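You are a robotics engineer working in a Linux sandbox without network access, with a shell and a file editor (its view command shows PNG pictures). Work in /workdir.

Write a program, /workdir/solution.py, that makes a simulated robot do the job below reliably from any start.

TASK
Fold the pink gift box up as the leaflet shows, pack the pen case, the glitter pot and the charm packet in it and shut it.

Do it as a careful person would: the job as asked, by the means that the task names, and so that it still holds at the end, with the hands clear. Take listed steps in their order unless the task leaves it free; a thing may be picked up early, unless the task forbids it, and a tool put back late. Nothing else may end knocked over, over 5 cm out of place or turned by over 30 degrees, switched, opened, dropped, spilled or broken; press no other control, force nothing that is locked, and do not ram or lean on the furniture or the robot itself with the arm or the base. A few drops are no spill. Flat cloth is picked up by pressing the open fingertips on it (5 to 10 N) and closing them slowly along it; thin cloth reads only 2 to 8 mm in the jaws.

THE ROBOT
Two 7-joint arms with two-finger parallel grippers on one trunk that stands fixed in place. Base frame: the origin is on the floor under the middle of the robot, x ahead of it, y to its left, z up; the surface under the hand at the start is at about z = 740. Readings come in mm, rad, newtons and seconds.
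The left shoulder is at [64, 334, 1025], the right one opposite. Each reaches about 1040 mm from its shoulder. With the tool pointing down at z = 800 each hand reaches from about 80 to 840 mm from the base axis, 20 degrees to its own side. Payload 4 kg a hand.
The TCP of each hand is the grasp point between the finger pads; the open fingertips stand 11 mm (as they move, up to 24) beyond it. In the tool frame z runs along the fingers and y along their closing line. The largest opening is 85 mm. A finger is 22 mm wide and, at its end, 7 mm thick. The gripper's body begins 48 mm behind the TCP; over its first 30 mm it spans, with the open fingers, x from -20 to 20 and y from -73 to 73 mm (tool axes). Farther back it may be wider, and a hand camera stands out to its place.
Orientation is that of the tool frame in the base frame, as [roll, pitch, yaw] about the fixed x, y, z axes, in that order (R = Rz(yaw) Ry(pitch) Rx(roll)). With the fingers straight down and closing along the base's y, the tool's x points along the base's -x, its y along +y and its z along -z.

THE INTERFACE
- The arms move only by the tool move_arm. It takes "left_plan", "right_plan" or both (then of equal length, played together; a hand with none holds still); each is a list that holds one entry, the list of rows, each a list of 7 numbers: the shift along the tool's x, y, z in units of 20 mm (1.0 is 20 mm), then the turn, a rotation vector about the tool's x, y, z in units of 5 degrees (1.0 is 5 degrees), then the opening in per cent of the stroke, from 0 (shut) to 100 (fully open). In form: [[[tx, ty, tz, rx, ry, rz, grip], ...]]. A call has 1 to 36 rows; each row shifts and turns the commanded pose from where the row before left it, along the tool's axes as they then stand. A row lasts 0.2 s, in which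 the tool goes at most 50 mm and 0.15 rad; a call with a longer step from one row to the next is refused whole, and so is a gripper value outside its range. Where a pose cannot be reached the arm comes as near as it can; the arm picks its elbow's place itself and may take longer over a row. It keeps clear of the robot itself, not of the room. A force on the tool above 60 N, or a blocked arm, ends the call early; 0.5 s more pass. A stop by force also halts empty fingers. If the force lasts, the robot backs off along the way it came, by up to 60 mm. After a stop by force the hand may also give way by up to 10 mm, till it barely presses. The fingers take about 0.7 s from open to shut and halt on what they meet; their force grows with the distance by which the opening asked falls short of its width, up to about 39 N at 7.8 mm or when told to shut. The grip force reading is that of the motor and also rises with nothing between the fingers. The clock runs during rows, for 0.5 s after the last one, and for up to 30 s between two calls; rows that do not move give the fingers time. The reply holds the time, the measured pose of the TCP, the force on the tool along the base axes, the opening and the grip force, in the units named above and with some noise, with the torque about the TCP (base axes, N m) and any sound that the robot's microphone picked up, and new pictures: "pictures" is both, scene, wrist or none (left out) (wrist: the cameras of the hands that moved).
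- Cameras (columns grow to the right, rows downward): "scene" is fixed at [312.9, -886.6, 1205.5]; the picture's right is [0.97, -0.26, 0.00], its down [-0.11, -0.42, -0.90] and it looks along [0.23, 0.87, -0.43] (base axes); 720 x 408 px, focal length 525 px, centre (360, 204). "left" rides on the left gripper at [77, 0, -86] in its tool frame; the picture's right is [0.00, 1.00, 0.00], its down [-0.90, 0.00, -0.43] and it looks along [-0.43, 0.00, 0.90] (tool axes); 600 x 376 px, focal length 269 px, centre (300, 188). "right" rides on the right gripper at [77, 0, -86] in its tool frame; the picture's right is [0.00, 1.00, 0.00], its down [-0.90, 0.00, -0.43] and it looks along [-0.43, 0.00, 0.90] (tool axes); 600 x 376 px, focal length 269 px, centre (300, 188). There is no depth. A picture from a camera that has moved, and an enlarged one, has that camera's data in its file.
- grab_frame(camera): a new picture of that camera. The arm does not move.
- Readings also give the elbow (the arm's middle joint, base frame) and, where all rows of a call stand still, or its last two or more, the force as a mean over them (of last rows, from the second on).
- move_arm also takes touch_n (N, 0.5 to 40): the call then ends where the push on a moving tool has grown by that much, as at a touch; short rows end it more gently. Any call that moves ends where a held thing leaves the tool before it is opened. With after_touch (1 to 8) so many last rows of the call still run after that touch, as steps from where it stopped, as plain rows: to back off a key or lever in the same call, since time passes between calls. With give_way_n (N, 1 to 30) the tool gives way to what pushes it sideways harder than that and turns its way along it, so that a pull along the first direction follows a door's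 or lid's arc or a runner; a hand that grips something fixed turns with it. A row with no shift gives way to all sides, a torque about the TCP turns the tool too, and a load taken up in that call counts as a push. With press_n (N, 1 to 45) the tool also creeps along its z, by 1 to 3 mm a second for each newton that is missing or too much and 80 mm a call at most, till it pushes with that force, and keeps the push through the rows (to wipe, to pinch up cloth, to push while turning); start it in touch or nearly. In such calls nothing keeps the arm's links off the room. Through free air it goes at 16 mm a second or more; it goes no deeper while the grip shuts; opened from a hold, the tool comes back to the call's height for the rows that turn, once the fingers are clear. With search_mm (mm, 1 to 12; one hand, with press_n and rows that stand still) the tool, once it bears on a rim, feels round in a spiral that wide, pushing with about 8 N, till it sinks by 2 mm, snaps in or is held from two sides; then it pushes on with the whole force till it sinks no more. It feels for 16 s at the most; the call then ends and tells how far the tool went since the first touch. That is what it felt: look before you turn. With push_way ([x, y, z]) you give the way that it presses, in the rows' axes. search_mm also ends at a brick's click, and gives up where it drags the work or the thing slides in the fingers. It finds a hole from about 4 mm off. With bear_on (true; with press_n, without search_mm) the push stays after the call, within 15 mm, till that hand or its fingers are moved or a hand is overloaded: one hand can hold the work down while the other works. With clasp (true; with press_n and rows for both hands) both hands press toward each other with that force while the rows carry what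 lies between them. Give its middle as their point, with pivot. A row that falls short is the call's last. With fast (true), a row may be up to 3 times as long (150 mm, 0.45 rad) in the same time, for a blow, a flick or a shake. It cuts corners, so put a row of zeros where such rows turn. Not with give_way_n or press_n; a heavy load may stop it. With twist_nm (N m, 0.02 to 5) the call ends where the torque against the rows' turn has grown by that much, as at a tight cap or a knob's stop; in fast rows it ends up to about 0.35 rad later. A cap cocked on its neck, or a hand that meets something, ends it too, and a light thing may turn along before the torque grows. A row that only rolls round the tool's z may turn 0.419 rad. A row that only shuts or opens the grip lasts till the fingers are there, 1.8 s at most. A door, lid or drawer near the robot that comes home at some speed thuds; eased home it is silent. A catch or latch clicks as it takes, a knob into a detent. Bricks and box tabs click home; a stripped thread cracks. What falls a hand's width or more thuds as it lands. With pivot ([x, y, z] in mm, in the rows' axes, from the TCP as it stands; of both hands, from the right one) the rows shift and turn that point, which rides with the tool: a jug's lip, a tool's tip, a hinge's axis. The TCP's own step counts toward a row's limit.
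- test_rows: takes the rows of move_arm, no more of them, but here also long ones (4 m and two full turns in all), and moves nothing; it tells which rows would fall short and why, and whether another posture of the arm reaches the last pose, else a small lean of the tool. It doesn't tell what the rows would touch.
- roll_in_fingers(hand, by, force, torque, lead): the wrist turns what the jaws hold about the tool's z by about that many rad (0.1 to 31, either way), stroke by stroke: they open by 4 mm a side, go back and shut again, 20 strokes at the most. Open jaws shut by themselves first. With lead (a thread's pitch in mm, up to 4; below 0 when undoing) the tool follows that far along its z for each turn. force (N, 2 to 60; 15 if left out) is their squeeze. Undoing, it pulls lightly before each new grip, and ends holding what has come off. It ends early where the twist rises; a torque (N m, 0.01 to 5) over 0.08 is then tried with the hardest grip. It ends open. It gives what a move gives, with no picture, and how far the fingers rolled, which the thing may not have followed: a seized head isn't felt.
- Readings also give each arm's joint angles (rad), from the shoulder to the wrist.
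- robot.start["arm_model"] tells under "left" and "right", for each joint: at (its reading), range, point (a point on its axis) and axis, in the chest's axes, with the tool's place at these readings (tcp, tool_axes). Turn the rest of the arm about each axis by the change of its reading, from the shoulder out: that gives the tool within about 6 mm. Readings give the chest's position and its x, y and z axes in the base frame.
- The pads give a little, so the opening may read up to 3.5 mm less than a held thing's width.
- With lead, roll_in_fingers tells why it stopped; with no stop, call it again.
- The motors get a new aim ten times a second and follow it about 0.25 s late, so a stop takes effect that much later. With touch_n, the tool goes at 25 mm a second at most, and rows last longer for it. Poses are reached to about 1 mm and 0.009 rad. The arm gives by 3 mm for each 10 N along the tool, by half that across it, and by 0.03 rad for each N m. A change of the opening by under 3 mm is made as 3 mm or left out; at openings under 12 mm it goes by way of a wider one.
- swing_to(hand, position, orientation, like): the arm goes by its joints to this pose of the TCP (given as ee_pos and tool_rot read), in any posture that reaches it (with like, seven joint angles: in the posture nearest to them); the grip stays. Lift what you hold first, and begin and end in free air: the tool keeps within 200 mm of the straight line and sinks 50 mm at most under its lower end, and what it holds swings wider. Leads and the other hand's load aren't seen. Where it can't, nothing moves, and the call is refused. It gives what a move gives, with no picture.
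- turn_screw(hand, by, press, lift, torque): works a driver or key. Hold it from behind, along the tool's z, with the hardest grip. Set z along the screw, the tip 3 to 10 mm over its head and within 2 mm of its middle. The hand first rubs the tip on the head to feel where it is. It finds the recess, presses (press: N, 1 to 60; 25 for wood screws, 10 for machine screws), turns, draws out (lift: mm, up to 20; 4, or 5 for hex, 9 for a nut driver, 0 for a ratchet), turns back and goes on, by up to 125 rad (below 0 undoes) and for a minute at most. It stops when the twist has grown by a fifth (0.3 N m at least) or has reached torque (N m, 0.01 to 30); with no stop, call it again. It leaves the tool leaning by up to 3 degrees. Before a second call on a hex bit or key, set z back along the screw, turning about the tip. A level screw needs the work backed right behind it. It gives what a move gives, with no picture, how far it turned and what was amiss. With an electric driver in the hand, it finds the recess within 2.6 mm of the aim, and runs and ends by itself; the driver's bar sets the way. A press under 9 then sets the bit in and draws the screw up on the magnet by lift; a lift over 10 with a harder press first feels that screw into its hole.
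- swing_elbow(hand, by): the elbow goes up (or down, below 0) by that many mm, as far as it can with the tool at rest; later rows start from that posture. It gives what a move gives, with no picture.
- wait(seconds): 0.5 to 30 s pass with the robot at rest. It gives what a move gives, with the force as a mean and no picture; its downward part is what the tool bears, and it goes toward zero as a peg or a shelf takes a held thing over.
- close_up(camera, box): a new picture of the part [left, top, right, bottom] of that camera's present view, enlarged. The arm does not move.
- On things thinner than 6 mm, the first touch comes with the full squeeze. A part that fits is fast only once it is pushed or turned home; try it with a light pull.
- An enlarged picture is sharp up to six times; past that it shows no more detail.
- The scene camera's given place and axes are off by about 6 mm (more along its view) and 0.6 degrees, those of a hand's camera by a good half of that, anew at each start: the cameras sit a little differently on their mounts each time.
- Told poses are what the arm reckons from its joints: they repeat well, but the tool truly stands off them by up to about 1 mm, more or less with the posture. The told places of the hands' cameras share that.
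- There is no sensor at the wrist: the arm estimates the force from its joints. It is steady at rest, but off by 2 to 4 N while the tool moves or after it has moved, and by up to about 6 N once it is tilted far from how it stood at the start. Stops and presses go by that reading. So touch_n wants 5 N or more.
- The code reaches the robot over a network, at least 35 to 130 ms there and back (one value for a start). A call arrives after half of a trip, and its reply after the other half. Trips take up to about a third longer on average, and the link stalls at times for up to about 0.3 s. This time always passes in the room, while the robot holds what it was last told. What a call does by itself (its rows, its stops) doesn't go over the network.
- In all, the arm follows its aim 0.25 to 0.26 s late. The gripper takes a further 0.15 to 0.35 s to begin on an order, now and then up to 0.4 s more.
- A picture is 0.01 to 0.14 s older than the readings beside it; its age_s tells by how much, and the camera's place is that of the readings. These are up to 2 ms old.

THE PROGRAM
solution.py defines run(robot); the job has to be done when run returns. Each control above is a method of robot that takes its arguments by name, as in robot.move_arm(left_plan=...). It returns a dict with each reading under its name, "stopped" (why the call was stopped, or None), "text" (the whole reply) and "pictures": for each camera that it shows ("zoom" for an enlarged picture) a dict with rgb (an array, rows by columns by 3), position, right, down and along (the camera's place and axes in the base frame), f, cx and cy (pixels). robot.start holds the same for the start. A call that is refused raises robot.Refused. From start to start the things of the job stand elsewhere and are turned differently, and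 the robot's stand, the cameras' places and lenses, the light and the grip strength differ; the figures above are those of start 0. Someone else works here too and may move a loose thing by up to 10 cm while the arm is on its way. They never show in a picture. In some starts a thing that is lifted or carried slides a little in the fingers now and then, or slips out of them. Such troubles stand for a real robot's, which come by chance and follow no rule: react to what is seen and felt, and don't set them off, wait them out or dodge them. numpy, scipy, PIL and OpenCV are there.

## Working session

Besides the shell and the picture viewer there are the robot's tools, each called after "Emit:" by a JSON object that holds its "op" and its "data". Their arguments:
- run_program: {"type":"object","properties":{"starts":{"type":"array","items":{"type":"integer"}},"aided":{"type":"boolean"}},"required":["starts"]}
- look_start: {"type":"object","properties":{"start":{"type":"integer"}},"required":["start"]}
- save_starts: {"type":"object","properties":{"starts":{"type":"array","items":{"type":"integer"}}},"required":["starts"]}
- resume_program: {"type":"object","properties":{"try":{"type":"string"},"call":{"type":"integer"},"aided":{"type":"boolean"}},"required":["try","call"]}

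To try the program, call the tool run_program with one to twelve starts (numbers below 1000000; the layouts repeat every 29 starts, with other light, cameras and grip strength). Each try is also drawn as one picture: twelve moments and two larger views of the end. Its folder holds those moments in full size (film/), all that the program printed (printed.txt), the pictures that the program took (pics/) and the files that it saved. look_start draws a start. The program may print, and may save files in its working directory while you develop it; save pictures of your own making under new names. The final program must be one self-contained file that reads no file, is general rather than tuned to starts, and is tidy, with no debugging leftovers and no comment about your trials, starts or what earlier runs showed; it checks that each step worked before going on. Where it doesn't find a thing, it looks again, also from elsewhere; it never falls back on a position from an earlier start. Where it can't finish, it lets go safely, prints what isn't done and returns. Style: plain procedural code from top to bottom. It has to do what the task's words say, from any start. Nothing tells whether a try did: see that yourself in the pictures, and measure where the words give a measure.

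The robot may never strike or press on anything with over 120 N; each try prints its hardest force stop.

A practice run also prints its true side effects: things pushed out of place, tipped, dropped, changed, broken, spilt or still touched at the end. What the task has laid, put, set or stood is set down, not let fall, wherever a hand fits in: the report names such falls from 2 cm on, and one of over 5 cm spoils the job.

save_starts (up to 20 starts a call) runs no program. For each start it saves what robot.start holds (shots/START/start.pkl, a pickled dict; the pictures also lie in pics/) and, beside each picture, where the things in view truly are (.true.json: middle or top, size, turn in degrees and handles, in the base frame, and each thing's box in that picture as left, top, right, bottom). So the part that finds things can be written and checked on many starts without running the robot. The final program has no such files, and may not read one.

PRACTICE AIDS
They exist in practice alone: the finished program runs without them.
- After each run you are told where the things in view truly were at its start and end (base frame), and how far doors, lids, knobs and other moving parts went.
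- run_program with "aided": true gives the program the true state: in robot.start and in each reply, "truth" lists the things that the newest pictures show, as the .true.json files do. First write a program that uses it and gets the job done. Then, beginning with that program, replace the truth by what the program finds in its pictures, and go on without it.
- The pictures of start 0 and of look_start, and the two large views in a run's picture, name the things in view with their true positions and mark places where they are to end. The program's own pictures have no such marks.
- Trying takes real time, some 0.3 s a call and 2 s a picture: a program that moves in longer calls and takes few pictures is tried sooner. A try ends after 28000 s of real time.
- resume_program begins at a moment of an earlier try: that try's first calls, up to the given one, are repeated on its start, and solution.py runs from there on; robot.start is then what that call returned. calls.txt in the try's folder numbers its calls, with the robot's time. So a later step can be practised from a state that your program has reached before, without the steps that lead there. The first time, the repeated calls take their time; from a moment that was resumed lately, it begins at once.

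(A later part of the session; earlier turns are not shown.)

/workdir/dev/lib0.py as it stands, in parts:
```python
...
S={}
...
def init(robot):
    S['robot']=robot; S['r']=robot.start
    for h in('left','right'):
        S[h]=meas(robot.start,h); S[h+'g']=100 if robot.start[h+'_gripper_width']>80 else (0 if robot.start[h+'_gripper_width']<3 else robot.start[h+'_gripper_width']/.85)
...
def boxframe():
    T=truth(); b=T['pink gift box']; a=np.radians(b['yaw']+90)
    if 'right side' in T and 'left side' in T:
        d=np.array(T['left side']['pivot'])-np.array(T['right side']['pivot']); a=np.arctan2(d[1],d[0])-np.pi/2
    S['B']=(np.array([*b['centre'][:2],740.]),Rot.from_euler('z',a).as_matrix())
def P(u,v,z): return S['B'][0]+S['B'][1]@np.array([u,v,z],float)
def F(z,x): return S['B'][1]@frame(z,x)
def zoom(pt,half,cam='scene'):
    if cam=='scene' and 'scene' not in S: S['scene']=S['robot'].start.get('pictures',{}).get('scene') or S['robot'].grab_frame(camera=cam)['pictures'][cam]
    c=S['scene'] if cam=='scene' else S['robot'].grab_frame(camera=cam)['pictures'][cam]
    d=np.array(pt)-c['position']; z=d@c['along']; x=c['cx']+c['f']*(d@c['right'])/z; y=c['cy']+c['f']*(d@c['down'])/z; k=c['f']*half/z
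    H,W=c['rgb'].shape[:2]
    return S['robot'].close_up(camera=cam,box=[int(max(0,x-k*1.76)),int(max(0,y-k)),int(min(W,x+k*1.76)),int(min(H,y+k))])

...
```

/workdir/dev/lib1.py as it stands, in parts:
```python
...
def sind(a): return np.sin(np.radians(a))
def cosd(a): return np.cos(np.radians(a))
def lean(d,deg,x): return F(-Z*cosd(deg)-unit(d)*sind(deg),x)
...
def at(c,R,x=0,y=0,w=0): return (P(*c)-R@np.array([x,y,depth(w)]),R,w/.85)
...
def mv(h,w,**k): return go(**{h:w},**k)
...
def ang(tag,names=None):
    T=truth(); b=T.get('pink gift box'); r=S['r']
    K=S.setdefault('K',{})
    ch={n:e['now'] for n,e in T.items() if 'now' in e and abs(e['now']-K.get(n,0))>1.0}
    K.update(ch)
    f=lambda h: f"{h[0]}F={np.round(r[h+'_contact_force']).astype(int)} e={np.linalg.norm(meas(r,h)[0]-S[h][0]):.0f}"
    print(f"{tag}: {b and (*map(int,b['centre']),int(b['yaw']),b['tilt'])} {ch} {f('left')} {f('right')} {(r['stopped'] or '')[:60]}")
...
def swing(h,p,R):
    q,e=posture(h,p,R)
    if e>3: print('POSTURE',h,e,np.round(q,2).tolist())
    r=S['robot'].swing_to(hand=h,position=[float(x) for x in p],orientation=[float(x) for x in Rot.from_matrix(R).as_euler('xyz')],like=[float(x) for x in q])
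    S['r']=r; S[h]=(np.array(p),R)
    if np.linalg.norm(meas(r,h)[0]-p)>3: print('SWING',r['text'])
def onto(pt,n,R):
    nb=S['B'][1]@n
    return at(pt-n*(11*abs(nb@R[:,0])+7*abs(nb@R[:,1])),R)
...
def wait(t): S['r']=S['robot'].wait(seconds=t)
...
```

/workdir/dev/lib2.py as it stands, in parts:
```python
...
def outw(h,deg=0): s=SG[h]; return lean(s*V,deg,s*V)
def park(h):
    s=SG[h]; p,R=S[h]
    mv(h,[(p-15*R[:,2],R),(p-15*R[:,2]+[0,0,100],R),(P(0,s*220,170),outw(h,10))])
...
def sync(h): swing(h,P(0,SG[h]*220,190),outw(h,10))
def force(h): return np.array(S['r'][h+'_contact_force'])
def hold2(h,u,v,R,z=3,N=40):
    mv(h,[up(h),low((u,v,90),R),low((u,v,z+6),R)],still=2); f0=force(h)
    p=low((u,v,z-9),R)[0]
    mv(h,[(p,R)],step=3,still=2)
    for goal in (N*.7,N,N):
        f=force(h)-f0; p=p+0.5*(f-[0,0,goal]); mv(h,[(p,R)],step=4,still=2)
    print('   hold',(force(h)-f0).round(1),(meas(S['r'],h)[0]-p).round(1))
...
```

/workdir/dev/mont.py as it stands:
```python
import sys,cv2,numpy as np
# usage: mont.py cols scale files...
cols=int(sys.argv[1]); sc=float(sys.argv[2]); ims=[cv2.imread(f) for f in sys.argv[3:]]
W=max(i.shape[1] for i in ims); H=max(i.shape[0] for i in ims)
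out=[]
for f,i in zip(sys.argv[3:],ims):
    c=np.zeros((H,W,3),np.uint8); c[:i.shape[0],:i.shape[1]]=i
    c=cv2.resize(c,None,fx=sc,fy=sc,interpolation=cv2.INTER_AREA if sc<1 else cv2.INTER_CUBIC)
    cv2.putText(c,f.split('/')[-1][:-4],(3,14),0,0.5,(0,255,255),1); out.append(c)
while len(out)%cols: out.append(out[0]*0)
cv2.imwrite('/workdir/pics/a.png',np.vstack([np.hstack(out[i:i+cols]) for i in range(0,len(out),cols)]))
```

```bash
cd /workdir; ls runs; tail -8 runs/024_start12/calls.txt | cut -c1-200; ls runs/024_start12 runs/024_start12/pics | head -60; cat runs/024_start12/printed.txt | tail -22 | cut -c1-250
```

```text
002_start0
003_start0
004_start12
005_start12
006_start12
007_start12
008_start12
009_start12
009_start13
009_start14
009_start41
009_start42
009_start70
010_start12
011_start12
012_start12
013_start12
014_start12
015_start12
016_start12
017_start12
018_start12
019_start12
020_start12
021_start12
022_start12
023_start12
024_start12
135 380.0 s move_arm
136 382.6 s move_arm
137 395.1 s wait
138 398.9 s move_arm
139 402.9 s move_arm
140 405.6 s move_arm
141 407.1 s move_arm
142 407.3 s close_up
runs/024_start12:
calls.txt
film
film.png
pics
printed.txt
solution.py

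runs/024_start12/pics:
112_left.json
112_left.png
112_right.json
112_right.png
112_scene.json
112_scene.png
182_left.json
182_left.png
182_right.json
182_right.png
182_scene.json
182_scene.png
183_zoom.json
183_zoom.png
hold: (382, -53, 742, -92, 0) {} lF=[ 0  0 38] e=29 rF=[ 1 -1  0] e=1 
bite 12.7 14.4: (382, -53, 742, -92, 0) {} lF=[ 0  1 38] e=29 rF=[ -2 -16   6] e=13 
pry: (382, -52, 742, -92, 0) {'right lid wing': 28.5} lF=[ 0  2 38] e=29 rF=[  0 -18   2] e=15 
rel: (382, -52, 742, -92, 0) {'right lid wing': 9.3} lF=[-1  2 39] e=29 rF=[-1  0  1] e=1 
90: (382, -52, 742, -92, 0) {'right lid wing': 88.5} lF=[-1  2 39] e=29 rF=[ 0 -4  2] e=3 
swept: (383, -52, 742, -92, 0) {'right lid wing': 152.0} lF=[ 0  2 39] e=29 rF=[ 1 -4  3] e=2 
rel: (383, -52, 742, -92, 0) {'right lid wing': 90.5} lF=[ 0  2 39] e=29 rF=[-1  1  0] e=1 
   hold [-2.1 -0.2 38.5] [ 8.3  2.4 24.3]
hold: (379, -48, 742, -91, 0) {} lF=[1 1 0] e=2 rF=[-3 -2 39] e=26 
bite 16.5 15.2: (379, -48, 742, -91, 0) {} lF=[-2 18  8] e=14 rF=[-3 -2 39] e=26 
pry: (380, -49, 742, -92, 0) {'left lid wing': 21.5} lF=[ 0 20  2] e=17 rF=[-2 -4 40] e=26 
rel: (380, -49, 742, -92, 0) {'left lid wing': 5.5} lF=[-1 -1  1] e=1 rF=[-2 -3 40] e=26 
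90: (380, -49, 742, -92, 0) {'left lid wing': 85.0} lF=[0 5 2] e=2 rF=[-2 -3 40] e=26 
swept: (380, -49, 742, -92, 0) {'left lid wing': 149.9} lF=[2 2 5] e=3 rF=[-2 -3 40] e=26 
rel: (380, -49, 742, -92, 0) {'left lid wing': 89.3} lF=[0 1 0] e=1 rF=[-2 -3 40] e=26 
   hold [-2.8  0.6 36.3] [ 7.1 -5.  27.5]
bite 9.0 15.1: (377, -50, 742, -92, 0) {'lid flap': 4.7} lF=[-2  2 39] e=29 rF=[14  1  0] e=10 
pry: (377, -49, 742, -92, 0) {'lid flap': 44.2} lF=[-2  2 39] e=29 rF=[10 -2  3] e=9 
rel: (377, -49, 742, -92, 0) {'lid flap': 18.2} lF=[-2  1 38] e=29 rF=[ 0 -1  2] e=1 
90: (377, -49, 742, -92, 0) {'lid flap': 90.2} lF=[-1  1 38] e=29 rF=[ 3  1 -1] e=1 
swept: (377, -49, 742, -92, 0) {'lid flap': 171.5} lF=[-1  1 38] e=29 rF=[ 0 -1  3] e=2 
rel: (377, -49, 742, -92, 0) {'lid flap': 103.1} lF=[-1  1 38] e=29 rF=[ 2 -2  1] e=1 
```

View /workdir/start0/pics/000_scene.png

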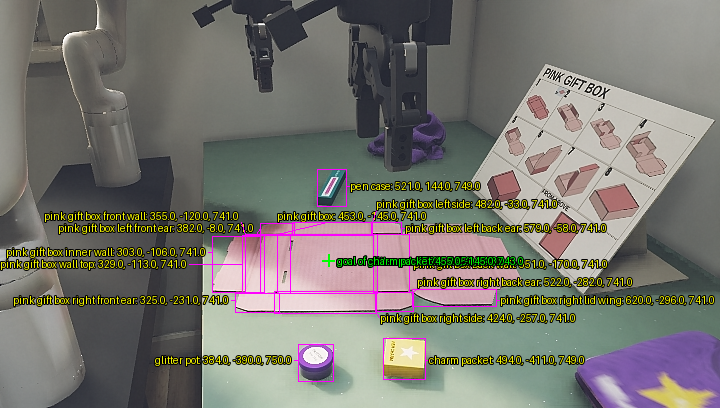

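View /workdir/runs/024_start12/pics/183_zoom.png

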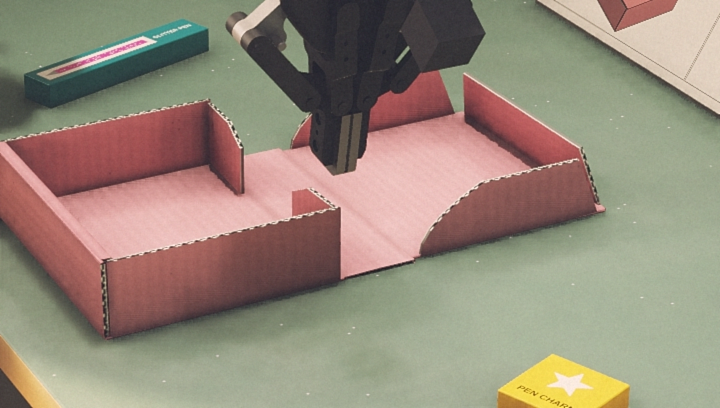

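```bash
cd /workdir; cat shots/12/pics/*scene*.true.json | python3 -c "
import json,sys
d=json.load(sys.stdin)
d=d if isinstance(d,list) else d.get('things',d)
for e in d: print({k:v for k,v in e.items() if k not in ('box',)})
" | cut -c1-420
```

```text
{'name': 'pink gift box', 'centre': [439.0, -52.0, 741.0], 'size': [183.0, 153.0, 3.0], 'yaw': -94.0, 'tilt': 0, 'foot_top_z': [740.0, 743.0]}
{'name': 'pen case', 'centre': [464.0, 223.0, 749.0], 'size': [30.0, 155.0, 19.0], 'yaw': -73.0, 'tilt': 0, 'foot_top_z': [740.0, 759.0]}
{'name': 'pink gift box inside', 'top': [441.0, -52.0, 743.0], 'size': [156.0, 116.0], 'yaw': -94.0}
{'name': 'glitter pot', 'centre': [401.0, -352.0, 750.0], 'size': [44.0, 44.0, 21.0], 'yaw': -89.0, 'tilt': 0, 'foot_top_z': [740.0, 761.0]}
{'name': 'charm packet', 'centre': [472.0, -328.0, 749.0], 'size': [50.0, 50.0, 19.0], 'yaw': -71.0, 'tilt': 0, 'foot_top_z': [740.0, 759.0]}
{'name': 'pink gift box left side', 'centre': [448.0, 63.0, 741.0], 'moves': 'turns', 'axis': [1.0, -0.07, 0.0], 'pivot': [446.0, 39.0, 741.0], 'now': 0.0, 'shut_open': [90.0, 0.0]}
{'name': 'pink gift box left back ear', 'centre': [547.0, 56.0, 741.0], 'handles': [[567.0, 44.0, 741.0]], 'moves': 'turns', 'axis': [-0.07, -1.0, 0.0], 'pivot': [521.0, 58.0, 741.0], 'now': 0.0, 'shut_open': [90.0, 0.0]}
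{'name': 'pink gift box left front ear', 'centre': [345.0, 70.0, 741.0], 'handles': [[322.0, 62.0, 741.0]], 'moves': 'turns', 'axis': [0.07, 1.0, 0.0], 'pivot': [375.0, 69.0, 741.0], 'now': -0.0, 'shut_open': [90.0, 0.0]}
{'name': 'pink gift box back wall', 'centre': [540.0, -60.0, 741.0], 'moves': 'turns', 'axis': [-0.07, -1.0, 0.0], 'pivot': [515.0, -58.0, 741.0], 'now': -0.0, 'shut_open': [90.0, 0.0]}
{'name': 'pink gift box front wall', 'centre': [339.0, -45.0, 741.0], 'moves': 'turns', 'axis': [0.07, 1.0, 0.0], 'pivot': [363.0, -47.0, 741.0], 'now': -0.0, 'shut_open': [90.0, 0.0]}
{'name': 'pink gift box wall top', 'centre': [311.0, -43.0, 741.0], 'moves': 'turns', 'axis': [0.07, 1.0, 0.0], 'pivot': [315.0, -43.0, 741.0], 'now': -0.0, 'shut_open': [90.0, 0.0]}
{'name': 'pink gift box left lid wing', 'centre': [646.0, 38.0, 741.0], 'handles': [[658.0, 51.0, 741.0]], 'moves': 'turns', 'axis': [1.0, -0.07, 0.0], 'pivot': [641.0, 20.0, 741.0], 'now': 0.0, 'shut_open': [90.0, 0.0]}
{'name': 'pink gift box inner wall', 'centre': [284.0, -41.0, 741.0], 'handles': [[269.0, -40.0, 741.0]], 'moves': 'turns', 'axis': [0.07, 1.0, 0.0], 'pivot': [308.0, -43.0, 741.0], 'now': 0.0, 'shut_open': [90.0, 0.0]}
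{'name': 'pink gift box lid', 'centre': [635.0, -67.0, 741.0], 'moves': 'turns', 'axis': [-0.07, -1.0, 0.0], 'pivot': [563.0, -61.0, 741.0], 'now': 0.0, 'shut_open': [90.0, 0.0]}
{'name': 'pink gift box right back ear', 'centre': [531.0, -175.0, 741.0], 'handles': [[551.0, -172.0, 741.0]], 'moves': 'turns', 'axis': [-0.07, -1.0, 0.0], 'pivot': [504.0, -174.0, 741.0], 'now': 0.0, 'shut_open': [90.0, 0.0]}
{'name': 'pink gift box right side', 'centre': [431.0, -168.0, 741.0], 'moves': 'turns', 'axis': [-1.0, 0.07, 0.0], 'pivot': [432.0, -144.0, 741.0], 'now': 0.0, 'shut_open': [90.0, 0.0]}
```

```bash
cd /workdir; cat > dev/e14.py <<'E'
def run(robot):
    init(robot); boxframe(); ang('start'); sync('left'); sync('right')
    hold2('left',-35,30,outw('left',20),N=25); boxframe(); ang('hold')
    h='right'; R=lean(-V,10,U); swing(h,P(300,-20,150),R); v=-20
    sx=11*np.sign(R[:,0]@S['B'][1]@-U)
    E=lambda u,z: at((u,v,z+1.2),R,sx)
    arc=lambda a,r: E(76.5+r*cosd(a),r*sind(a))
    mv(h,[E(277,80),E(277,8)],still=1)
    mv(h,[E(277,-1.5),E(263,-1.5)],step=4,still=2); ang('bite')
    mv(h,[arc(a,186.5) for a in np.linspace(0,15,10)],step=10); ang('15')
    for a0,a1 in((17,40),(44,70),(74,100)):
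        mv(h,[arc(a,np.interp(a,[15,60,100],[186.5,176,170])) for a in np.linspace(a0,a1,7)],step=15); ang(f'up {a1}')
    zoom(P(50,0,80),130)
    wait(8)
    mv(h,[arc(a,170) for a in np.linspace(95,45,8)],step=25); ang('back')
    mv(h,[E(250,200)]); ang('rel'); zoom(P(50,0,80),130)
    park('left')
    hold2('left',-73,40,outw('left',35),z=51,N=20); ang('hold')
    mv(h,[E(230,140),arc(55,170)]+[arc(a,170) for a in np.linspace(60,100,6)],step=25); ang('again')
    lid=lambda b,s=122: onto(np.array([76.5+s*cosd(b)+1.4*sind(b),v,49.4+s*sind(b)-1.4*cosd(b)]),np.array([-sind(b),0,cosd(b)]),R)
    for b0,b1 in((106,120),(123,135),(138,150)):
        mv(h,[lid(b) for b in np.linspace(b0,b1,5)],step=15,still=1); ang(f'lid {b1}')
    zoom(P(0,0,60),110)
E
cat dev/lib0.py dev/lib1.py dev/lib2.py dev/e14.py > solution.py
```

```text
(no output)
```

Emit:
{"op": "resume_program", "data": {"try": "024_start12", "call": 141, "aided": true}}

```text
start 12: the program ran to its end; ended at 468 s after 30 calls; force stops 0; side effects: order box roll is still touched; picture: runs/025_start12/film.png
truly, at the start (base frame, mm): pink gift box middle [439.0, -52.0, 741.0], turned -94.0 degrees; pen case middle [464.0, 223.0, 749.0], turned -73.0 degrees; pink gift box inside top [441.0, -52.0, 743.0], turned -94.0 degrees; glitter pot middle [401.0, -352.0, 750.0], turned -89.0 degrees; charm packet middle [472.0, -328.0, 749.0], turned -71.0 degrees; pink gift box left side middle [448.0, 63.0, 741.0], turned to 0.0 degrees (shut 90.0, open 0.0); pink gift box left back ear middle [547.0, 56.0, 741.0], turned to 0.0 degrees (shut 90.0, open 0.0); pink gift box left front ear middle [345.0, 70.0, 741.0], turned to -0.0 degrees (shut 90.0, open 0.0); pink gift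 box back wall middle [540.0, -60.0, 741.0], turned to -0.0 degrees (shut 90.0, open 0.0); pink gift box front wall middle [339.0, -45.0, 741.0], turned to -0.0 degrees (shut 90.0, open 0.0); pink gift box wall top middle [311.0, -43.0, 741.0], turned to -0.0 degrees (shut 90.0, open 0.0); pink gift box left lid wing middle [646.0, 38.0, 741.0], turned to 0.0 degrees (shut 90.0, open 0.0); pink gift box inner wall middle [284.0, -41.0, 741.0], turned to 0.0 degrees (shut 90.0, open 0.0); pink gift box lid middle [635.0, -67.0, 741.0], turned to 0.0 degrees (shut 90.0, open 0.0); pink gift box right back ear middle [531.0, -175.0, 741.0], turned to 0.0 degrees (shut 90.0, open 0.0); pink gift box right side middle [431.0, -168.0, 741.0], turned to 0.0 degrees (shut 90.0, open 0.0)
truly, at the end (base frame, mm): pink gift box middle [373.0, -44.0, 742.0], turned -92.0 degrees; pen case middle [464.0, 223.0, 749.0], turned -73.0 degrees; pink gift box inside top [375.0, -44.0, 743.0], turned -92.0 degrees; glitter pot middle [401.0, -352.0, 750.0], turned -89.0 degrees; charm packet middle [472.0, -328.0, 749.0], turned -71.0 degrees; pink gift box wall top middle [299.0, -41.0, 789.0], turned to 93.7 degrees (shut 90.0, open 0.0); pink gift box front wall middle [296.0, -41.0, 766.0], turned to 89.4 degrees (shut 90.0, open 0.0); pink gift box inner wall middle [303.0, -41.0, 765.0], turned to 85.4 degrees (shut 90.0, open 0.0); pink gift box left side middle [376.0, 47.0, 766.0], turned to 90.5 degrees (shut 90.0, open 0.0); pink gift box right front ear middle [297.0, -103.0, 765.0], turned to 89.6 degrees (shut 90.0, open 0.0); pink gift box right side middle [369.0, -135.0, 766.0], turned to 90.5 degrees (shut 90.0, open 0.0); pink gift box left back ear middle [447.0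, 18.0, 766.0], turned to 92.6 degrees (shut 90.0, open 0.0); pink gift box right back ear middle [443.0, -111.0, 766.0], turned to 91.7 degrees (shut 90.0, open 0.0); pink gift box back wall middle [474.0, -48.0, 742.0], turned to -0.8 degrees (shut 90.0, open 0.0); pink gift box right lid wing middle [562.0, -138.0, 777.0], turned to 90.4 degrees (shut 90.0, open 0.0); pink gift box lid middle [567.0, -51.0, 758.0], turned to 14.1 degrees (shut 90.0, open 0.0)
truly, parts that move: pink gift box left side turns from 90 (shut) to 0 (open) degrees: 0 at the start, 0 to 90.5 on the way, 90.5 at the end; pink gift box left back ear turns from 90 (shut) to 0 (open) degrees: 0 at the start, 0 to 93 on the way, 92.6 at the end; pink gift box left front ear turns from 90 (shut) to 0 (open) degrees: -0 at the start, -0 to -0 on the way, -0 at the end; pink gift box back wall turns from 90 (shut) to 0 (open) degrees: -0 at the start, -0.8 to 9.7 on the way, -0.8 at the end; pink gift box front wall turns from 90 (shut) to 0 (open) degrees: -0 at the start, -0 to 89.5 on the way, 89.4 at the end; pink gift box wall top turns from 90 (shut) to 0 (open) degrees: -0 at the start, -0 to 93.9 on the way, 93.7 at the end; pink gift box left lid wing turns from 90 (shut) to 0 (open) degrees: 0 at the start, 0 to 149.9 on the way, 89.2 at the end; pink gift box inner wall turns from 90 (shut) to 0 (open) degrees: 0 at the start, 0 to 85.5 on the way, 85.4 at the end
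start: (374, -46, 742, -92, 0) {'left side': 90.5, 'right side': 90.5, 'left back ear': 92.6, 'right back ear': 91.7, 'wall top': 93.7, 'inner wall': 85.4, 'front wall': 89.4, 'left lid wing': 89.2, 'right lid wing': 90.4} lF=[ 1 -2 -2] e=0 rF=[ 0 -2  0] e=0 
   hold [-0.1 -0.4 24.5] [ 1.6 -2.3 11. ]
hold: (374, -46, 741, -92, 0) {} lF=[ 2 -1 23] e=11 rF=[ 0 -1  0] e=0 
bite: (374, -46, 741, -92, 0) {'lid flap': 103.1} lF=[ 2 -2 23] e=11 rF=[ 8 -1 -1] e=6 
15: (373, -46, 741, -92, 0) {'lid': 10.2, 'back wall': 7.8} lF=[ 2 -1 23] e=11 rF=[ 5 -2  2] e=4 
up 40: (373, -46, 741, -92, 0) {'lid': 40.1, 'back wall': 9.7} lF=[ 2 -1 23] e=11 rF=[ 3 -3  2] e=2 
up 70: (373, -46, 741, -92, 0) {'back wall': 0.0, 'lid': 13.3} lF=[ 2 -1 23] e=11 rF=[1 0 1] e=1 
up 100: (373, -46, 741, -92, 0) {} lF=[ 2 -1 23] e=11 rF=[ 1 -1  0] e=1 
back: (373, -46, 741, -92, 0) {'right front ear': 89.6} lF=[ 2 -2 23] e=11 rF=[-1  0  0] e=1 
rel: (373, -46, 741, -92, 0) {} lF=[ 2 -2 23] e=11 rF=[-1 -1 -1] e=1 
   hold [-0.1  0.2 21.2] [ 0.8 -3.4  8.4]
hold: (373, -44, 742, -92, 0) {} lF=[ 4  0 23] e=9 rF=[ 0  0 -1] e=1 
again: (373, -44, 742, -92, 0) {} lF=[ 4  0 23] e=9 rF=[0 0 0] e=1 
lid 120: (373, -44, 742, -92, 0) {} lF=[ 3  0 23] e=9 rF=[ 0 -2  1] e=0 
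lid 135: (373, -44, 742, -92, 0) {} lF=[ 4  0 23] e=9 rF=[ 0 -1  1] e=1 
lid 150: (373, -44, 742, -92, 0) {} lF=[ 4  0 23] e=9 rF=[ 0 -1  0] e=1
```

```bash
cd /workdir; cat > dev/e14.py <<'E'
def run(robot):
    init(robot); boxframe(); ang('start'); sync('left'); sync('right')
    hold2('left',-35,30,outw('left',20),N=25); boxframe(); ang('hold')
    h='right'; R=lean(-V,10,U); swing(h,P(300,-20,150),R); v=-20
    sx=11*np.sign(R[:,0]@S['B'][1]@-U)
    E=lambda u,z: at((u,v,z+1.2),R,sx)
    arc=lambda a,r,dz=0: E(76.5+r*cosd(a),r*sind(a)-dz)
    mv(h,[E(277,80),E(277,8)],still=1)
    mv(h,[E(277,-1.5),E(263,-1.5)],step=4,still=2); ang('bite')
    mv(h,[arc(a,np.interp(a,[15,40],[186.5,181])) for a in np.linspace(0,40,18)],step=15); wait(3); ang('40')
    mv(h,[E(275,60),E(275,8)],step=25); ang('rel')
    for a0,a1 in((12,24),(27,40),(44,60),(64,80),(84,100)):
        mv(h,[arc(a,np.interp(a,[12,24,60,100],[190,186,186,186]),30) for a in np.linspace(a0,a1,5)],step=15); ang(f'up {a1}')
    zoom(P(50,0,80),130)
    wait(8)
    mv(h,[arc(a,186,30) for a in np.linspace(95,45,8)],step=25); ang('back')
    mv(h,[E(250,200)]); ang('rel'); zoom(P(50,0,80),130)
E
cat dev/lib0.py dev/lib1.py dev/lib2.py dev/e14.py > solution.py
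```

```text
(no output)
```

Emit:
{"op": "resume_program", "data": {"try": "024_start12", "call": 141, "aided": true}}

```text
start 12: the program ran to its end; ended at 456 s after 23 calls; force stops 0; side effects: order box is still touched; picture: runs/026_start12/film.png
truly, at the start (base frame, mm): pink gift box middle [439.0, -52.0, 741.0], turned -94.0 degrees; pen case middle [464.0, 223.0, 749.0], turned -73.0 degrees; pink gift box inside top [441.0, -52.0, 743.0], turned -94.0 degrees; glitter pot middle [401.0, -352.0, 750.0], turned -89.0 degrees; charm packet middle [472.0, -328.0, 749.0], turned -71.0 degrees; pink gift box left side middle [448.0, 63.0, 741.0], turned to 0.0 degrees (shut 90.0, open 0.0); pink gift box left back ear middle [547.0, 56.0, 741.0], turned to 0.0 degrees (shut 90.0, open 0.0); pink gift box left front ear middle [345.0, 70.0, 741.0], turned to -0.0 degrees (shut 90.0, open 0.0); pink gift box back wall middle [540.0, -60.0, 741.0], turned to -0.0 degrees (shut 90.0, open 0.0); pink gift box front wall middle [339.0, -45.0, 741.0], turned to -0.0 degrees (shut 90.0, open 0.0); pink gift box wall top middle [311.0, -43.0, 741.0], turned to -0.0 degrees (shut 90.0, open 0.0); pink gift box left lid wing middle [646.0, 38.0, 741.0], turned to 0.0 degrees (shut 90.0, open 0.0); pink gift box inner wall middle [284.0, -41.0, 741.0], turned to 0.0 degrees (shut 90.0, open 0.0); pink gift box lid middle [635.0, -67.0, 741.0], turned to 0.0 degrees (shut 90.0, open 0.0); pink gift box right back ear middle [531.0, -175.0, 741.0], turned to 0.0 degrees (shut 90.0, open 0.0); pink gift box right side middle [431.0, -168.0, 741.0], turned to 0.0 degrees (shut 90.0, open 0.0)
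truly, at the end (base frame, mm): pink gift box middle [373.0, -46.0, 741.0], turned -92.0 degrees; pen case middle [464.0, 223.0, 749.0], turned -73.0 degrees; pink gift box inside top [375.0, -46.0, 743.0], turned -92.0 degrees; glitter pot middle [401.0, -352.0, 750.0], turned -89.0 degrees; charm packet middle [472.0, -328.0, 749.0], turned -71.0 degrees; pink gift box inner wall middle [304.0, -44.0, 765.0], turned to 85.5 degrees (shut 90.0, open 0.0); pink gift box front wall middle [297.0, -43.0, 766.0], turned to 89.4 degrees (shut 90.0, open 0.0); pink gift box wall top middle [300.0, -43.0, 789.0], turned to 93.6 degrees (shut 90.0, open 0.0); pink gift box left side middle [376.0, 45.0, 766.0], turned to 90.5 degrees (shut 90.0, open 0.0); pink gift box right front ear middle [298.0, -105.0, 765.0], turned to 89.6 degrees (shut 90.0, open 0.0); pink gift box left back ear middle [448.0, 16.0, 765.0], turned to 92.6 degrees (shut 90.0, open 0.0); pink gift box right side middle [370.0, -137.0, 766.0], turned to 90.5 degrees (shut 90.0, open 0.0); pink gift box back wall middle [474.0, -49.0, 741.0], turned to 0.0 degrees (shut 90.0, open 0.0); pink gift box lid flap middle [610.0, -54.0, 826.0], turned to 102.8 degrees (shut 90.0, open 0.0); pink gift box right back ear middle [444.0, -113.0, 765.0], turned to 91.7 degrees (shut 90.0, open 0.0); pink gift box right lid wing middle [551.0, -139.0, 794.0], turned to 90.4 degrees (shut 90.0, open 0.0)
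truly, parts that move: pink gift box left side turns from 90 (shut) to 0 (open) degrees: 0 at the start, 0 to 90.5 on the way, 90.5 at the end; pink gift box left back ear turns from 90 (shut) to 0 (open) degrees: 0 at the start, 0 to 92.6 on the way, 92.6 at the end; pink gift box left front ear turns from 90 (shut) to 0 (open) degrees: -0 at the start, -0 to -0 on the way, -0 at the end; pink gift box back wall turns from 90 (shut) to 0 (open) degrees: -0 at the start, -0 to 14.8 on the way, 0 at the end; pink gift box front wall turns from 90 (shut) to 0 (open) degrees: -0 at the start, -0 to 89.4 on the way, 89.4 at the end; pink gift box wall top turns from 90 (shut) to 0 (open) degrees: -0 at the start, -0 to 93.7 on the way, 93.6 at the end; pink gift box left lid wing turns from 90 (shut) to 0 (open) degrees: 0 at the start, 0 to 89.2 on the way, 89.2 at the end; pink gift box inner wall turns from 90 (shut) to 0 (open) degrees: 0 at the start, 0 to 85.5 on the way, 85.5 at the end
start: (374, -46, 742, -92, 0) {'left side': 90.5, 'right side': 90.5, 'left back ear': 92.6, 'right back ear': 91.7, 'wall top': 93.7, 'inner wall': 85.4, 'front wall': 89.4, 'left lid wing': 89.2, 'right lid wing': 90.4} lF=[ 1 -2 -2] e=0 rF=[ 0 -2  0] e=0 
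   hold [-0.3  0.3 24.8] [ 2.5 -2.2 10.3]
hold: (374, -46, 741, -92, 0) {} lF=[ 1  0 25] e=11 rF=[ 0 -1  1] e=0 
bite: (374, -46, 741, -92, 0) {'lid flap': 103.0} lF=[ 0  0 25] e=11 rF=[ 8 -1  1] e=6 
40: (373, -46, 741, -92, 0) {'lid': 40.3, 'back wall': 9.5} lF=[ 0  0 25] e=11 rF=[ 3 -1  2] e=1 
rel: (373, -46, 741, -92, 0) {'lid': 13.3, 'back wall': 0.0} lF=[ 0  0 25] e=11 rF=[-1 -1  1] e=0 
up 24: (373, -46, 741, -92, 0) {'lid': 29.7} lF=[ 0  0 25] e=11 rF=[ 5 -1  2] e=3 
up 40: (373, -46, 741, -92, 0) {'lid': 41.1, 'back wall': 7.7} lF=[ 0  0 25] e=11 rF=[2 0 0] e=0 
up 60: (373, -46, 741, -92, 0) {'lid': 56.6, 'back wall': 14.8} lF=[ 0  0 25] e=11 rF=[2 0 0] e=0 
up 80: (373, -46, 741, -92, 0) {'back wall': 0.0, 'lid': 32.7} lF=[ 0  0 25] e=11 rF=[ 1 -1  1] e=0 
up 100: (373, -46, 741, -92, 0) {'lid': 31.1} lF=[ 0  0 25] e=11 rF=[ 0 -1  1] e=1 
back: (373, -46, 741, -92, 0) {'lid': 29.2, 'right front ear': 89.6} lF=[ 1  0 25] e=11 rF=[0 0 1] e=1 
rel: (373, -46, 741, -92, 0) {} lF=[ 0  0 24] e=11 rF=[ 0 -1 -1] e=1
```

```bash
cd /workdir; cat > dev/e14.py <<'E'
def run(robot):
    init(robot); boxframe(); ang('start'); sync('left'); sync('right')
    hold2('left',-75,55,lean(3*V-U,30,V),z=51,N=28); boxframe(); ang('hold')
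    h='right'; R=F(-Z,U); swing(h,P(200,-86.7,150),R)
    def W(a,w):
        d=np.array([cosd(a),0,sind(a)]); n=np.array([-sind(a),0,cosd(a)])
        return (P(*(np.array([76.5,-86.7,1.4])+124*d+30*n)),lean(-U,a*.55,U),w)
    mv(h,[(P(200,-86.7,100),R,45),W(0,45)],still=1); mv(h,[W(0,0)],still=3); ang(f'grip {S["r"]["right_gripper_width"]}')
    for a0,a1 in((3,30),(34,60),(64,92)):
        mv(h,[W(a,0) for a in np.linspace(a0,a1,8)],step=15); ang(f'up {a1}')
    zoom(P(50,0,80),130)
    wait(8)
    mv(h,[W(a,0) for a in np.linspace(88,60,6)],step=25); mv(h,[W(60,45)],still=3); ang('back')
    p,R=S[h]; mv(h,[(p-70*R[:,2],R)]); ang('rel'); zoom(P(50,0,80),130)
    v=-10; R=F(-Z,U)
    mv(h,[(P(100,-170,230),R,0),(P(230,-170,150),R),at((230,v,70),R)])
    lid=lambda b,s=35: onto(np.array([76.5+s*cosd(b)+1.4*sind(b),v,49.4+s*sind(b)-1.4*cosd(b)]),np.array([-sind(b),0,cosd(b)]),R)
    mv(h,[at((130,v,70),R)],step=20); ang('touch')
    mv(h,[at((100,v,70),R)],step=10); ang('touch')
    for b0,b1 in((100,115),(119,135),(138,150),(153,162),(165,172),(175,184)):
        mv(h,[lid(b) for b in np.linspace(b0,b1,4)],step=10,still=1); ang(f'lid {b1}')
        if b1 in(135,162,184): zoom(P(0,0,60),110)
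    wait(8)
    p,R=S[h]; mv(h,[(p+[0,0,100],R)],step=10); ang('rel'); zoom(P(0,0,60),110)
E
cat dev/lib0.py dev/lib1.py dev/lib2.py dev/e14.py > solution.py
```

```text
(no output)
```

Emit:
{"op": "resume_program", "data": {"try": "024_start12", "call": 141, "aided": true}}

```text
start 12: the program ran to its end; ended at 479 s after 34 calls; force stops 0; side effects: order box lid is still touched; picture: runs/027_start12/film.png
truly, at the start (base frame, mm): pink gift box middle [439.0, -52.0, 741.0], turned -94.0 degrees; pen case middle [464.0, 223.0, 749.0], turned -73.0 degrees; pink gift box inside top [441.0, -52.0, 743.0], turned -94.0 degrees; glitter pot middle [401.0, -352.0, 750.0], turned -89.0 degrees; charm packet middle [472.0, -328.0, 749.0], turned -71.0 degrees; pink gift box left side middle [448.0, 63.0, 741.0], turned to 0.0 degrees (shut 90.0, open 0.0); pink gift box left back ear middle [547.0, 56.0, 741.0], turned to 0.0 degrees (shut 90.0, open 0.0); pink gift box left front ear middle [345.0, 70.0, 741.0], turned to -0.0 degrees (shut 90.0, open 0.0); pink gift box back wall middle [540.0, -60.0, 741.0], turned to -0.0 degrees (shut 90.0, open 0.0); pink gift box front wall middle [339.0, -45.0, 741.0], turned to -0.0 degrees (shut 90.0, open 0.0); pink gift box wall top middle [311.0, -43.0, 741.0], turned to -0.0 degrees (shut 90.0, open 0.0); pink gift box left lid wing middle [646.0, 38.0, 741.0], turned to 0.0 degrees (shut 90.0, open 0.0); pink gift box inner wall middle [284.0, -41.0, 741.0], turned to 0.0 degrees (shut 90.0, open 0.0); pink gift box lid middle [635.0, -67.0, 741.0], turned to 0.0 degrees (shut 90.0, open 0.0); pink gift box right back ear middle [531.0, -175.0, 741.0], turned to 0.0 degrees (shut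 90.0, open 0.0); pink gift box right side middle [431.0, -168.0, 741.0], turned to 0.0 degrees (shut 90.0, open 0.0)
truly, at the end (base frame, mm): pink gift box middle [252.0, -46.0, 743.0], turned -95.0 degrees; pen case middle [464.0, 223.0, 749.0], turned -73.0 degrees; pink gift box inside top [253.0, -47.0, 744.0], turned -95.0 degrees; glitter pot middle [401.0, -352.0, 750.0], turned -89.0 degrees; charm packet middle [472.0, -328.0, 749.0], turned -71.0 degrees; pink gift box lid flap middle [381.0, -60.0, 933.0], turned to 103.9 degrees (shut 90.0, open 0.0); pink gift box left back ear middle [324.0, 11.0, 778.0], turned to 93.2 degrees (shut 90.0, open 0.0); pink gift box left side middle [256.0, 45.0, 768.0], turned to 90.3 degrees (shut 90.0, open 0.0); pink gift box lid middle [374.0, -59.0, 864.0], turned to 4.4 degrees (shut 90.0, open 0.0); pink gift box back wall middle [338.0, -54.0, 776.0], turned to 55.2 degrees (shut 90.0, open 0.0); pink gift box left lid wing middle [366.0, 29.0, 875.0], turned to 89.1 degrees (shut 90.0, open 0.0); pink gift box right lid wing middle [351.0, -144.0, 872.0], turned to 89.5 degrees (shut 90.0, open 0.0); pink gift box wall top middle [172.0, -40.0, 779.0], turned to 93.8 degrees (shut 90.0, open 0.0); pink gift box inner wall middle [179.0, -40.0, 756.0], turned to 85.4 degrees (shut 90.0, open 0.0); pink gift box right back ear middle [313.0, -117.0, 776.0], turned to 92.3 degrees (shut 90.0, open 0.0); pink gift box front wall middle [172.0, -40.0, 755.0], turned to 89.4 degrees (shut 90.0, open 0.0)
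truly, parts that move: pink gift box left side turns from 90 (shut) to 0 (open) degrees: 0 at the start, 0 to 90.5 on the way, 90.3 at the end; pink gift box left back ear turns from 90 (shut) to 0 (open) degrees: 0 at the start, 0 to 139.6 on the way, 93.2 at the end; pink gift box left front ear turns from 90 (shut) to 0 (open) degrees: -0 at the start, -0 to -0 on the way, -0 at the end; pink gift box back wall turns from 90 (shut) to 0 (open) degrees: -0 at the start, -0.7 to 92.1 on the way, 55.2 at the end; pink gift box front wall turns from 90 (shut) to 0 (open) degrees: -0 at the start, -0 to 90.7 on the way, 89.4 at the end; pink gift box wall top turns from 90 (shut) to 0 (open) degrees: -0 at the start, -0 to 93.8 on the way, 93.8 at the end; pink gift box left lid wing turns from 90 (shut) to 0 (open) degrees: 0 at the start, 0 to 89.2 on the way, 89.1 at the end; pink gift box inner wall turns from 90 (shut) to 0 (open) degrees: 0 at the start, 0 to 85.4 on the way, 85.4 at the end
start: (374, -46, 742, -92, 0) {'left side': 90.5, 'right side': 90.5, 'left back ear': 92.6, 'right back ear': 91.7, 'wall top': 93.7, 'inner wall': 85.4, 'front wall': 89.4, 'left lid wing': 89.2, 'right lid wing': 90.4} lF=[ 1 -2 -2] e=0 rF=[ 0 -2  0] e=0 
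   hold [-0.8 -0.2 27.8] [ 1.  -1.6  9.9]
hold: (374, -46, 742, -92, 0) {} lF=[ 3  0 27] e=10 rF=[-1  0  0] e=0 
grip 2.8: (374, -46, 742, -92, 0) {'lid flap': 103.0} lF=[ 3 -1 27] e=10 rF=[-1 -1  1] e=0 
up 30: (370, -47, 753, -93, 9) {'front wall': 90.6, 'lid': -2.7, 'back wall': 12.4} lF=[-5  1 28] e=11 rF=[12 -7  1] e=11 
up 60: (371, -46, 744, -93, 2) {'lid': -49.9, 'back wall': 85.4} lF=[ 0  2 26] e=10 rF=[ 4 -4 -1] e=5 
up 92: (368, -48, 741, -94, 0) {'right lid wing': 88.7, 'lid': -8.2, 'right back ear': 103.0, 'back wall': 91.0, 'left back ear': 103.1} lF=[ 2  3 28] e=10 rF=[  4 -11  18] e=13 
back: (370, -45, 741, -93, 0) {'lid': -1.7, 'right back ear': 92.1, 'back wall': 42.7, 'left back ear': 93.1} lF=[ 1  3 28] e=10 rF=[-1 -1  0] e=0 
rel: (370, -46, 741, -93, 0) {} lF=[ 1  3 28] e=10 rF=[-2 -1  0] e=1 
touch: (370, -46, 741, -93, 0) {'lid': 20.2, 'lid flap': 137.7, 'back wall': 63.6} lF=[ 1  3 28] e=10 rF=[2 1 1] e=1 
touch: (370, -46, 741, -93, 0) {'back wall': 72.7, 'lid flap': 143.0} lF=[ 1  3 28] e=10 rF=[ 1 -1  3] e=2 
lid 115: (369, -46, 748, -93, 5) {'lid': 0.3, 'back wall': 90.6} lF=[-4  3 30] e=11 rF=[ 8 -1  0] e=5 
lid 135: (365, -49, 747, -95, 4) {'lid': 2.8, 'lid flap': 147.0, 'right back ear': 114.2, 'left back ear': 114.3} lF=[-5  5 31] e=11 rF=[ 16 -10   4] e=14 
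lid 150: (359, -50, 743, -97, 1) {'lid': 6.7, 'lid flap': 152.4, 'right back ear': 116.7, 'left back ear': 117.0} lF=[-6  7 33] e=12 rF=[ 21 -15   5] e=19 
lid 162: (356, -49, 741, -98, 0) {'lid': 8.2, 'back wall': 91.7, 'lid flap': 153.9, 'right back ear': 119.4, 'left back ear': 119.5} lF=[-7  8 33] e=12 rF=[ 24 -14  15] e=22 
lid 172: (356, -49, 741, -98, 0) {'lid': 9.5, 'lid flap': 166.5, 'right back ear': 127.7, 'left back ear': 127.8} lF=[-7  8 33] e=12 rF=[ 25 -16  27] e=26 
lid 184: (355, -49, 741, -98, 0) {'lid flap': 171.0, 'right back ear': 138.4, 'left back ear': 138.5} lF=[-8  8 33] e=13 rF=[ 28 -12  28] e=28 
rel: (252, -46, 743, -95, 9) {'lid flap': 103.9, 'left back ear': 93.2, 'lid': 4.4, 'back wall': 55.1, 'right back ear': 92.3, 'front wall': 89.4} lF=[3 0 1] e=0 rF=[-1 -1 -1] e=1
```

```bash
cd /workdir; python3 dev/mont.py 2 0.8 $(ls runs/027_start12/pics/*zoom.png | tail -6)
```

```text
(no output)
```

View /workdir/pics/a.png

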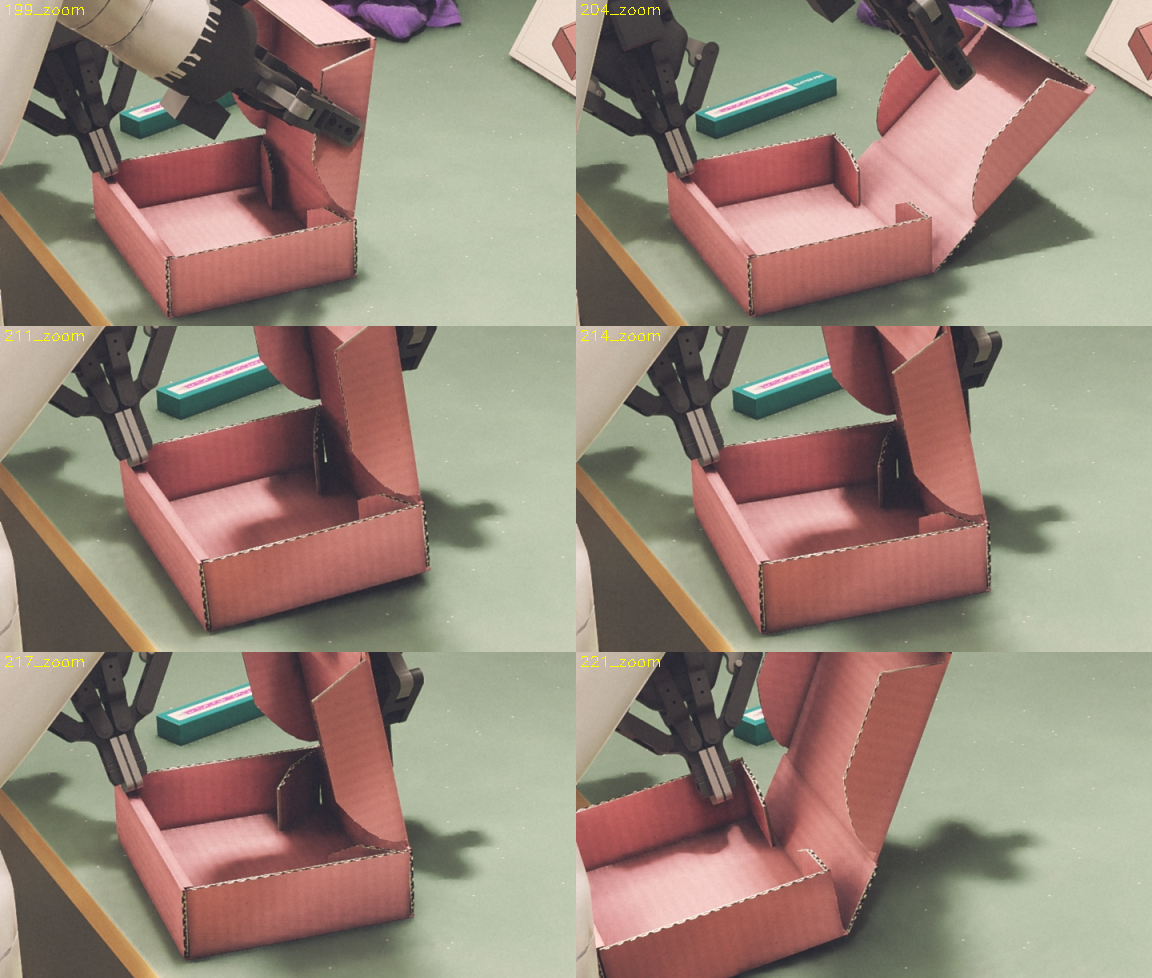

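```bash
cd /workdir
cat > dev/e14.py <<'E'
def run(robot):
    init(robot); boxframe(); ang('start'); sync('left'); sync('right')
    hold2('left',10,30,outw('left',30),N=25); boxframe(); ang('hold')
    h='right'; R=lean(U,15,U); swing(h,P(200,-86.7,150),R)
    def W(a,w):
        b=a*68/90
        d=np.array([cosd(b),0,sind(b)]); n=np.array([-sind(b),0,cosd(b)])
        return (P(*(np.array([76.5+48*cosd(a),-86.7,1.4+48*sind(a)])+70*d+32*n)),lean(U,15-b,U),w)
    mv(h,[(P(210,-86.7,100),R,45),W(0,45)],still=1); mv(h,[W(0,0)],still=3); ang(f'grip {S["r"]["right_gripper_width"]}')
    for a0,a1 in((3,30),(34,60),(64,92)):
        mv(h,[W(a,0) for a in np.linspace(a0,a1,8)],step=15); ang(f'up {a1}')
    zoom(P(50,0,80),130)
    wait(8)
    mv(h,[W(a,0) for a in np.linspace(88,64,6)],step=25); mv(h,[W(64,45)],still=3); ang('back')
    p,R=S[h]; mv(h,[(p-70*R[:,2],R)]); ang('rel'); zoom(P(50,0,80),130)
    park('left'); hold2('left',-75,55,lean(3*V-U,30,V),z=51,N=28); boxframe(); ang('hold')
    v=-10; R=lean(U,15,U)
    mv(h,[(P(100,-170,230),R,0),(P(260,-170,150),R),at((260,v,85),R)])
    E=lambda u,z: at((u,v,z),R,-11)
    mv(h,[E(76.5+188*cosd(a),188*sind(a)-25) for a in np.linspace(35,89,10)],step=25); ang('top')
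    mv(h,[E(80,100)],step=15); ang('down')
    mv(h,[E(77,62)],step=10); ang('down'); zoom(P(0,0,60),110)
    lid=lambda b,s: onto(np.array([76.5+s*cosd(b)+1.4*sind(b),v,49.4+s*sind(b)-1.4*cosd(b)]),np.array([-sind(b),0,cosd(b)]),R)
    for b0,b1 in((112,125),(128,140),(143,152),(155,162),(165,172),(175,186)):
        r=mv(h,[lid(b,np.interp(b,[110,140,180],[18,32,45])) for b in np.linspace(b0,b1,4)],step=10,still=1); ang(f'lid {b1}')
        if b1 in(140,162,186): zoom(P(0,0,60),110)
        if np.linalg.norm(force(h))>18: break
    wait(8)
    p,R=S[h]; mv(h,[(p+[30,0,100],R)],step=10); ang('rel'); zoom(P(0,0,60),110)
E
cat dev/lib0.py dev/lib1.py dev/lib2.py dev/e14.py > solution.py
```

```text
(no output)
```

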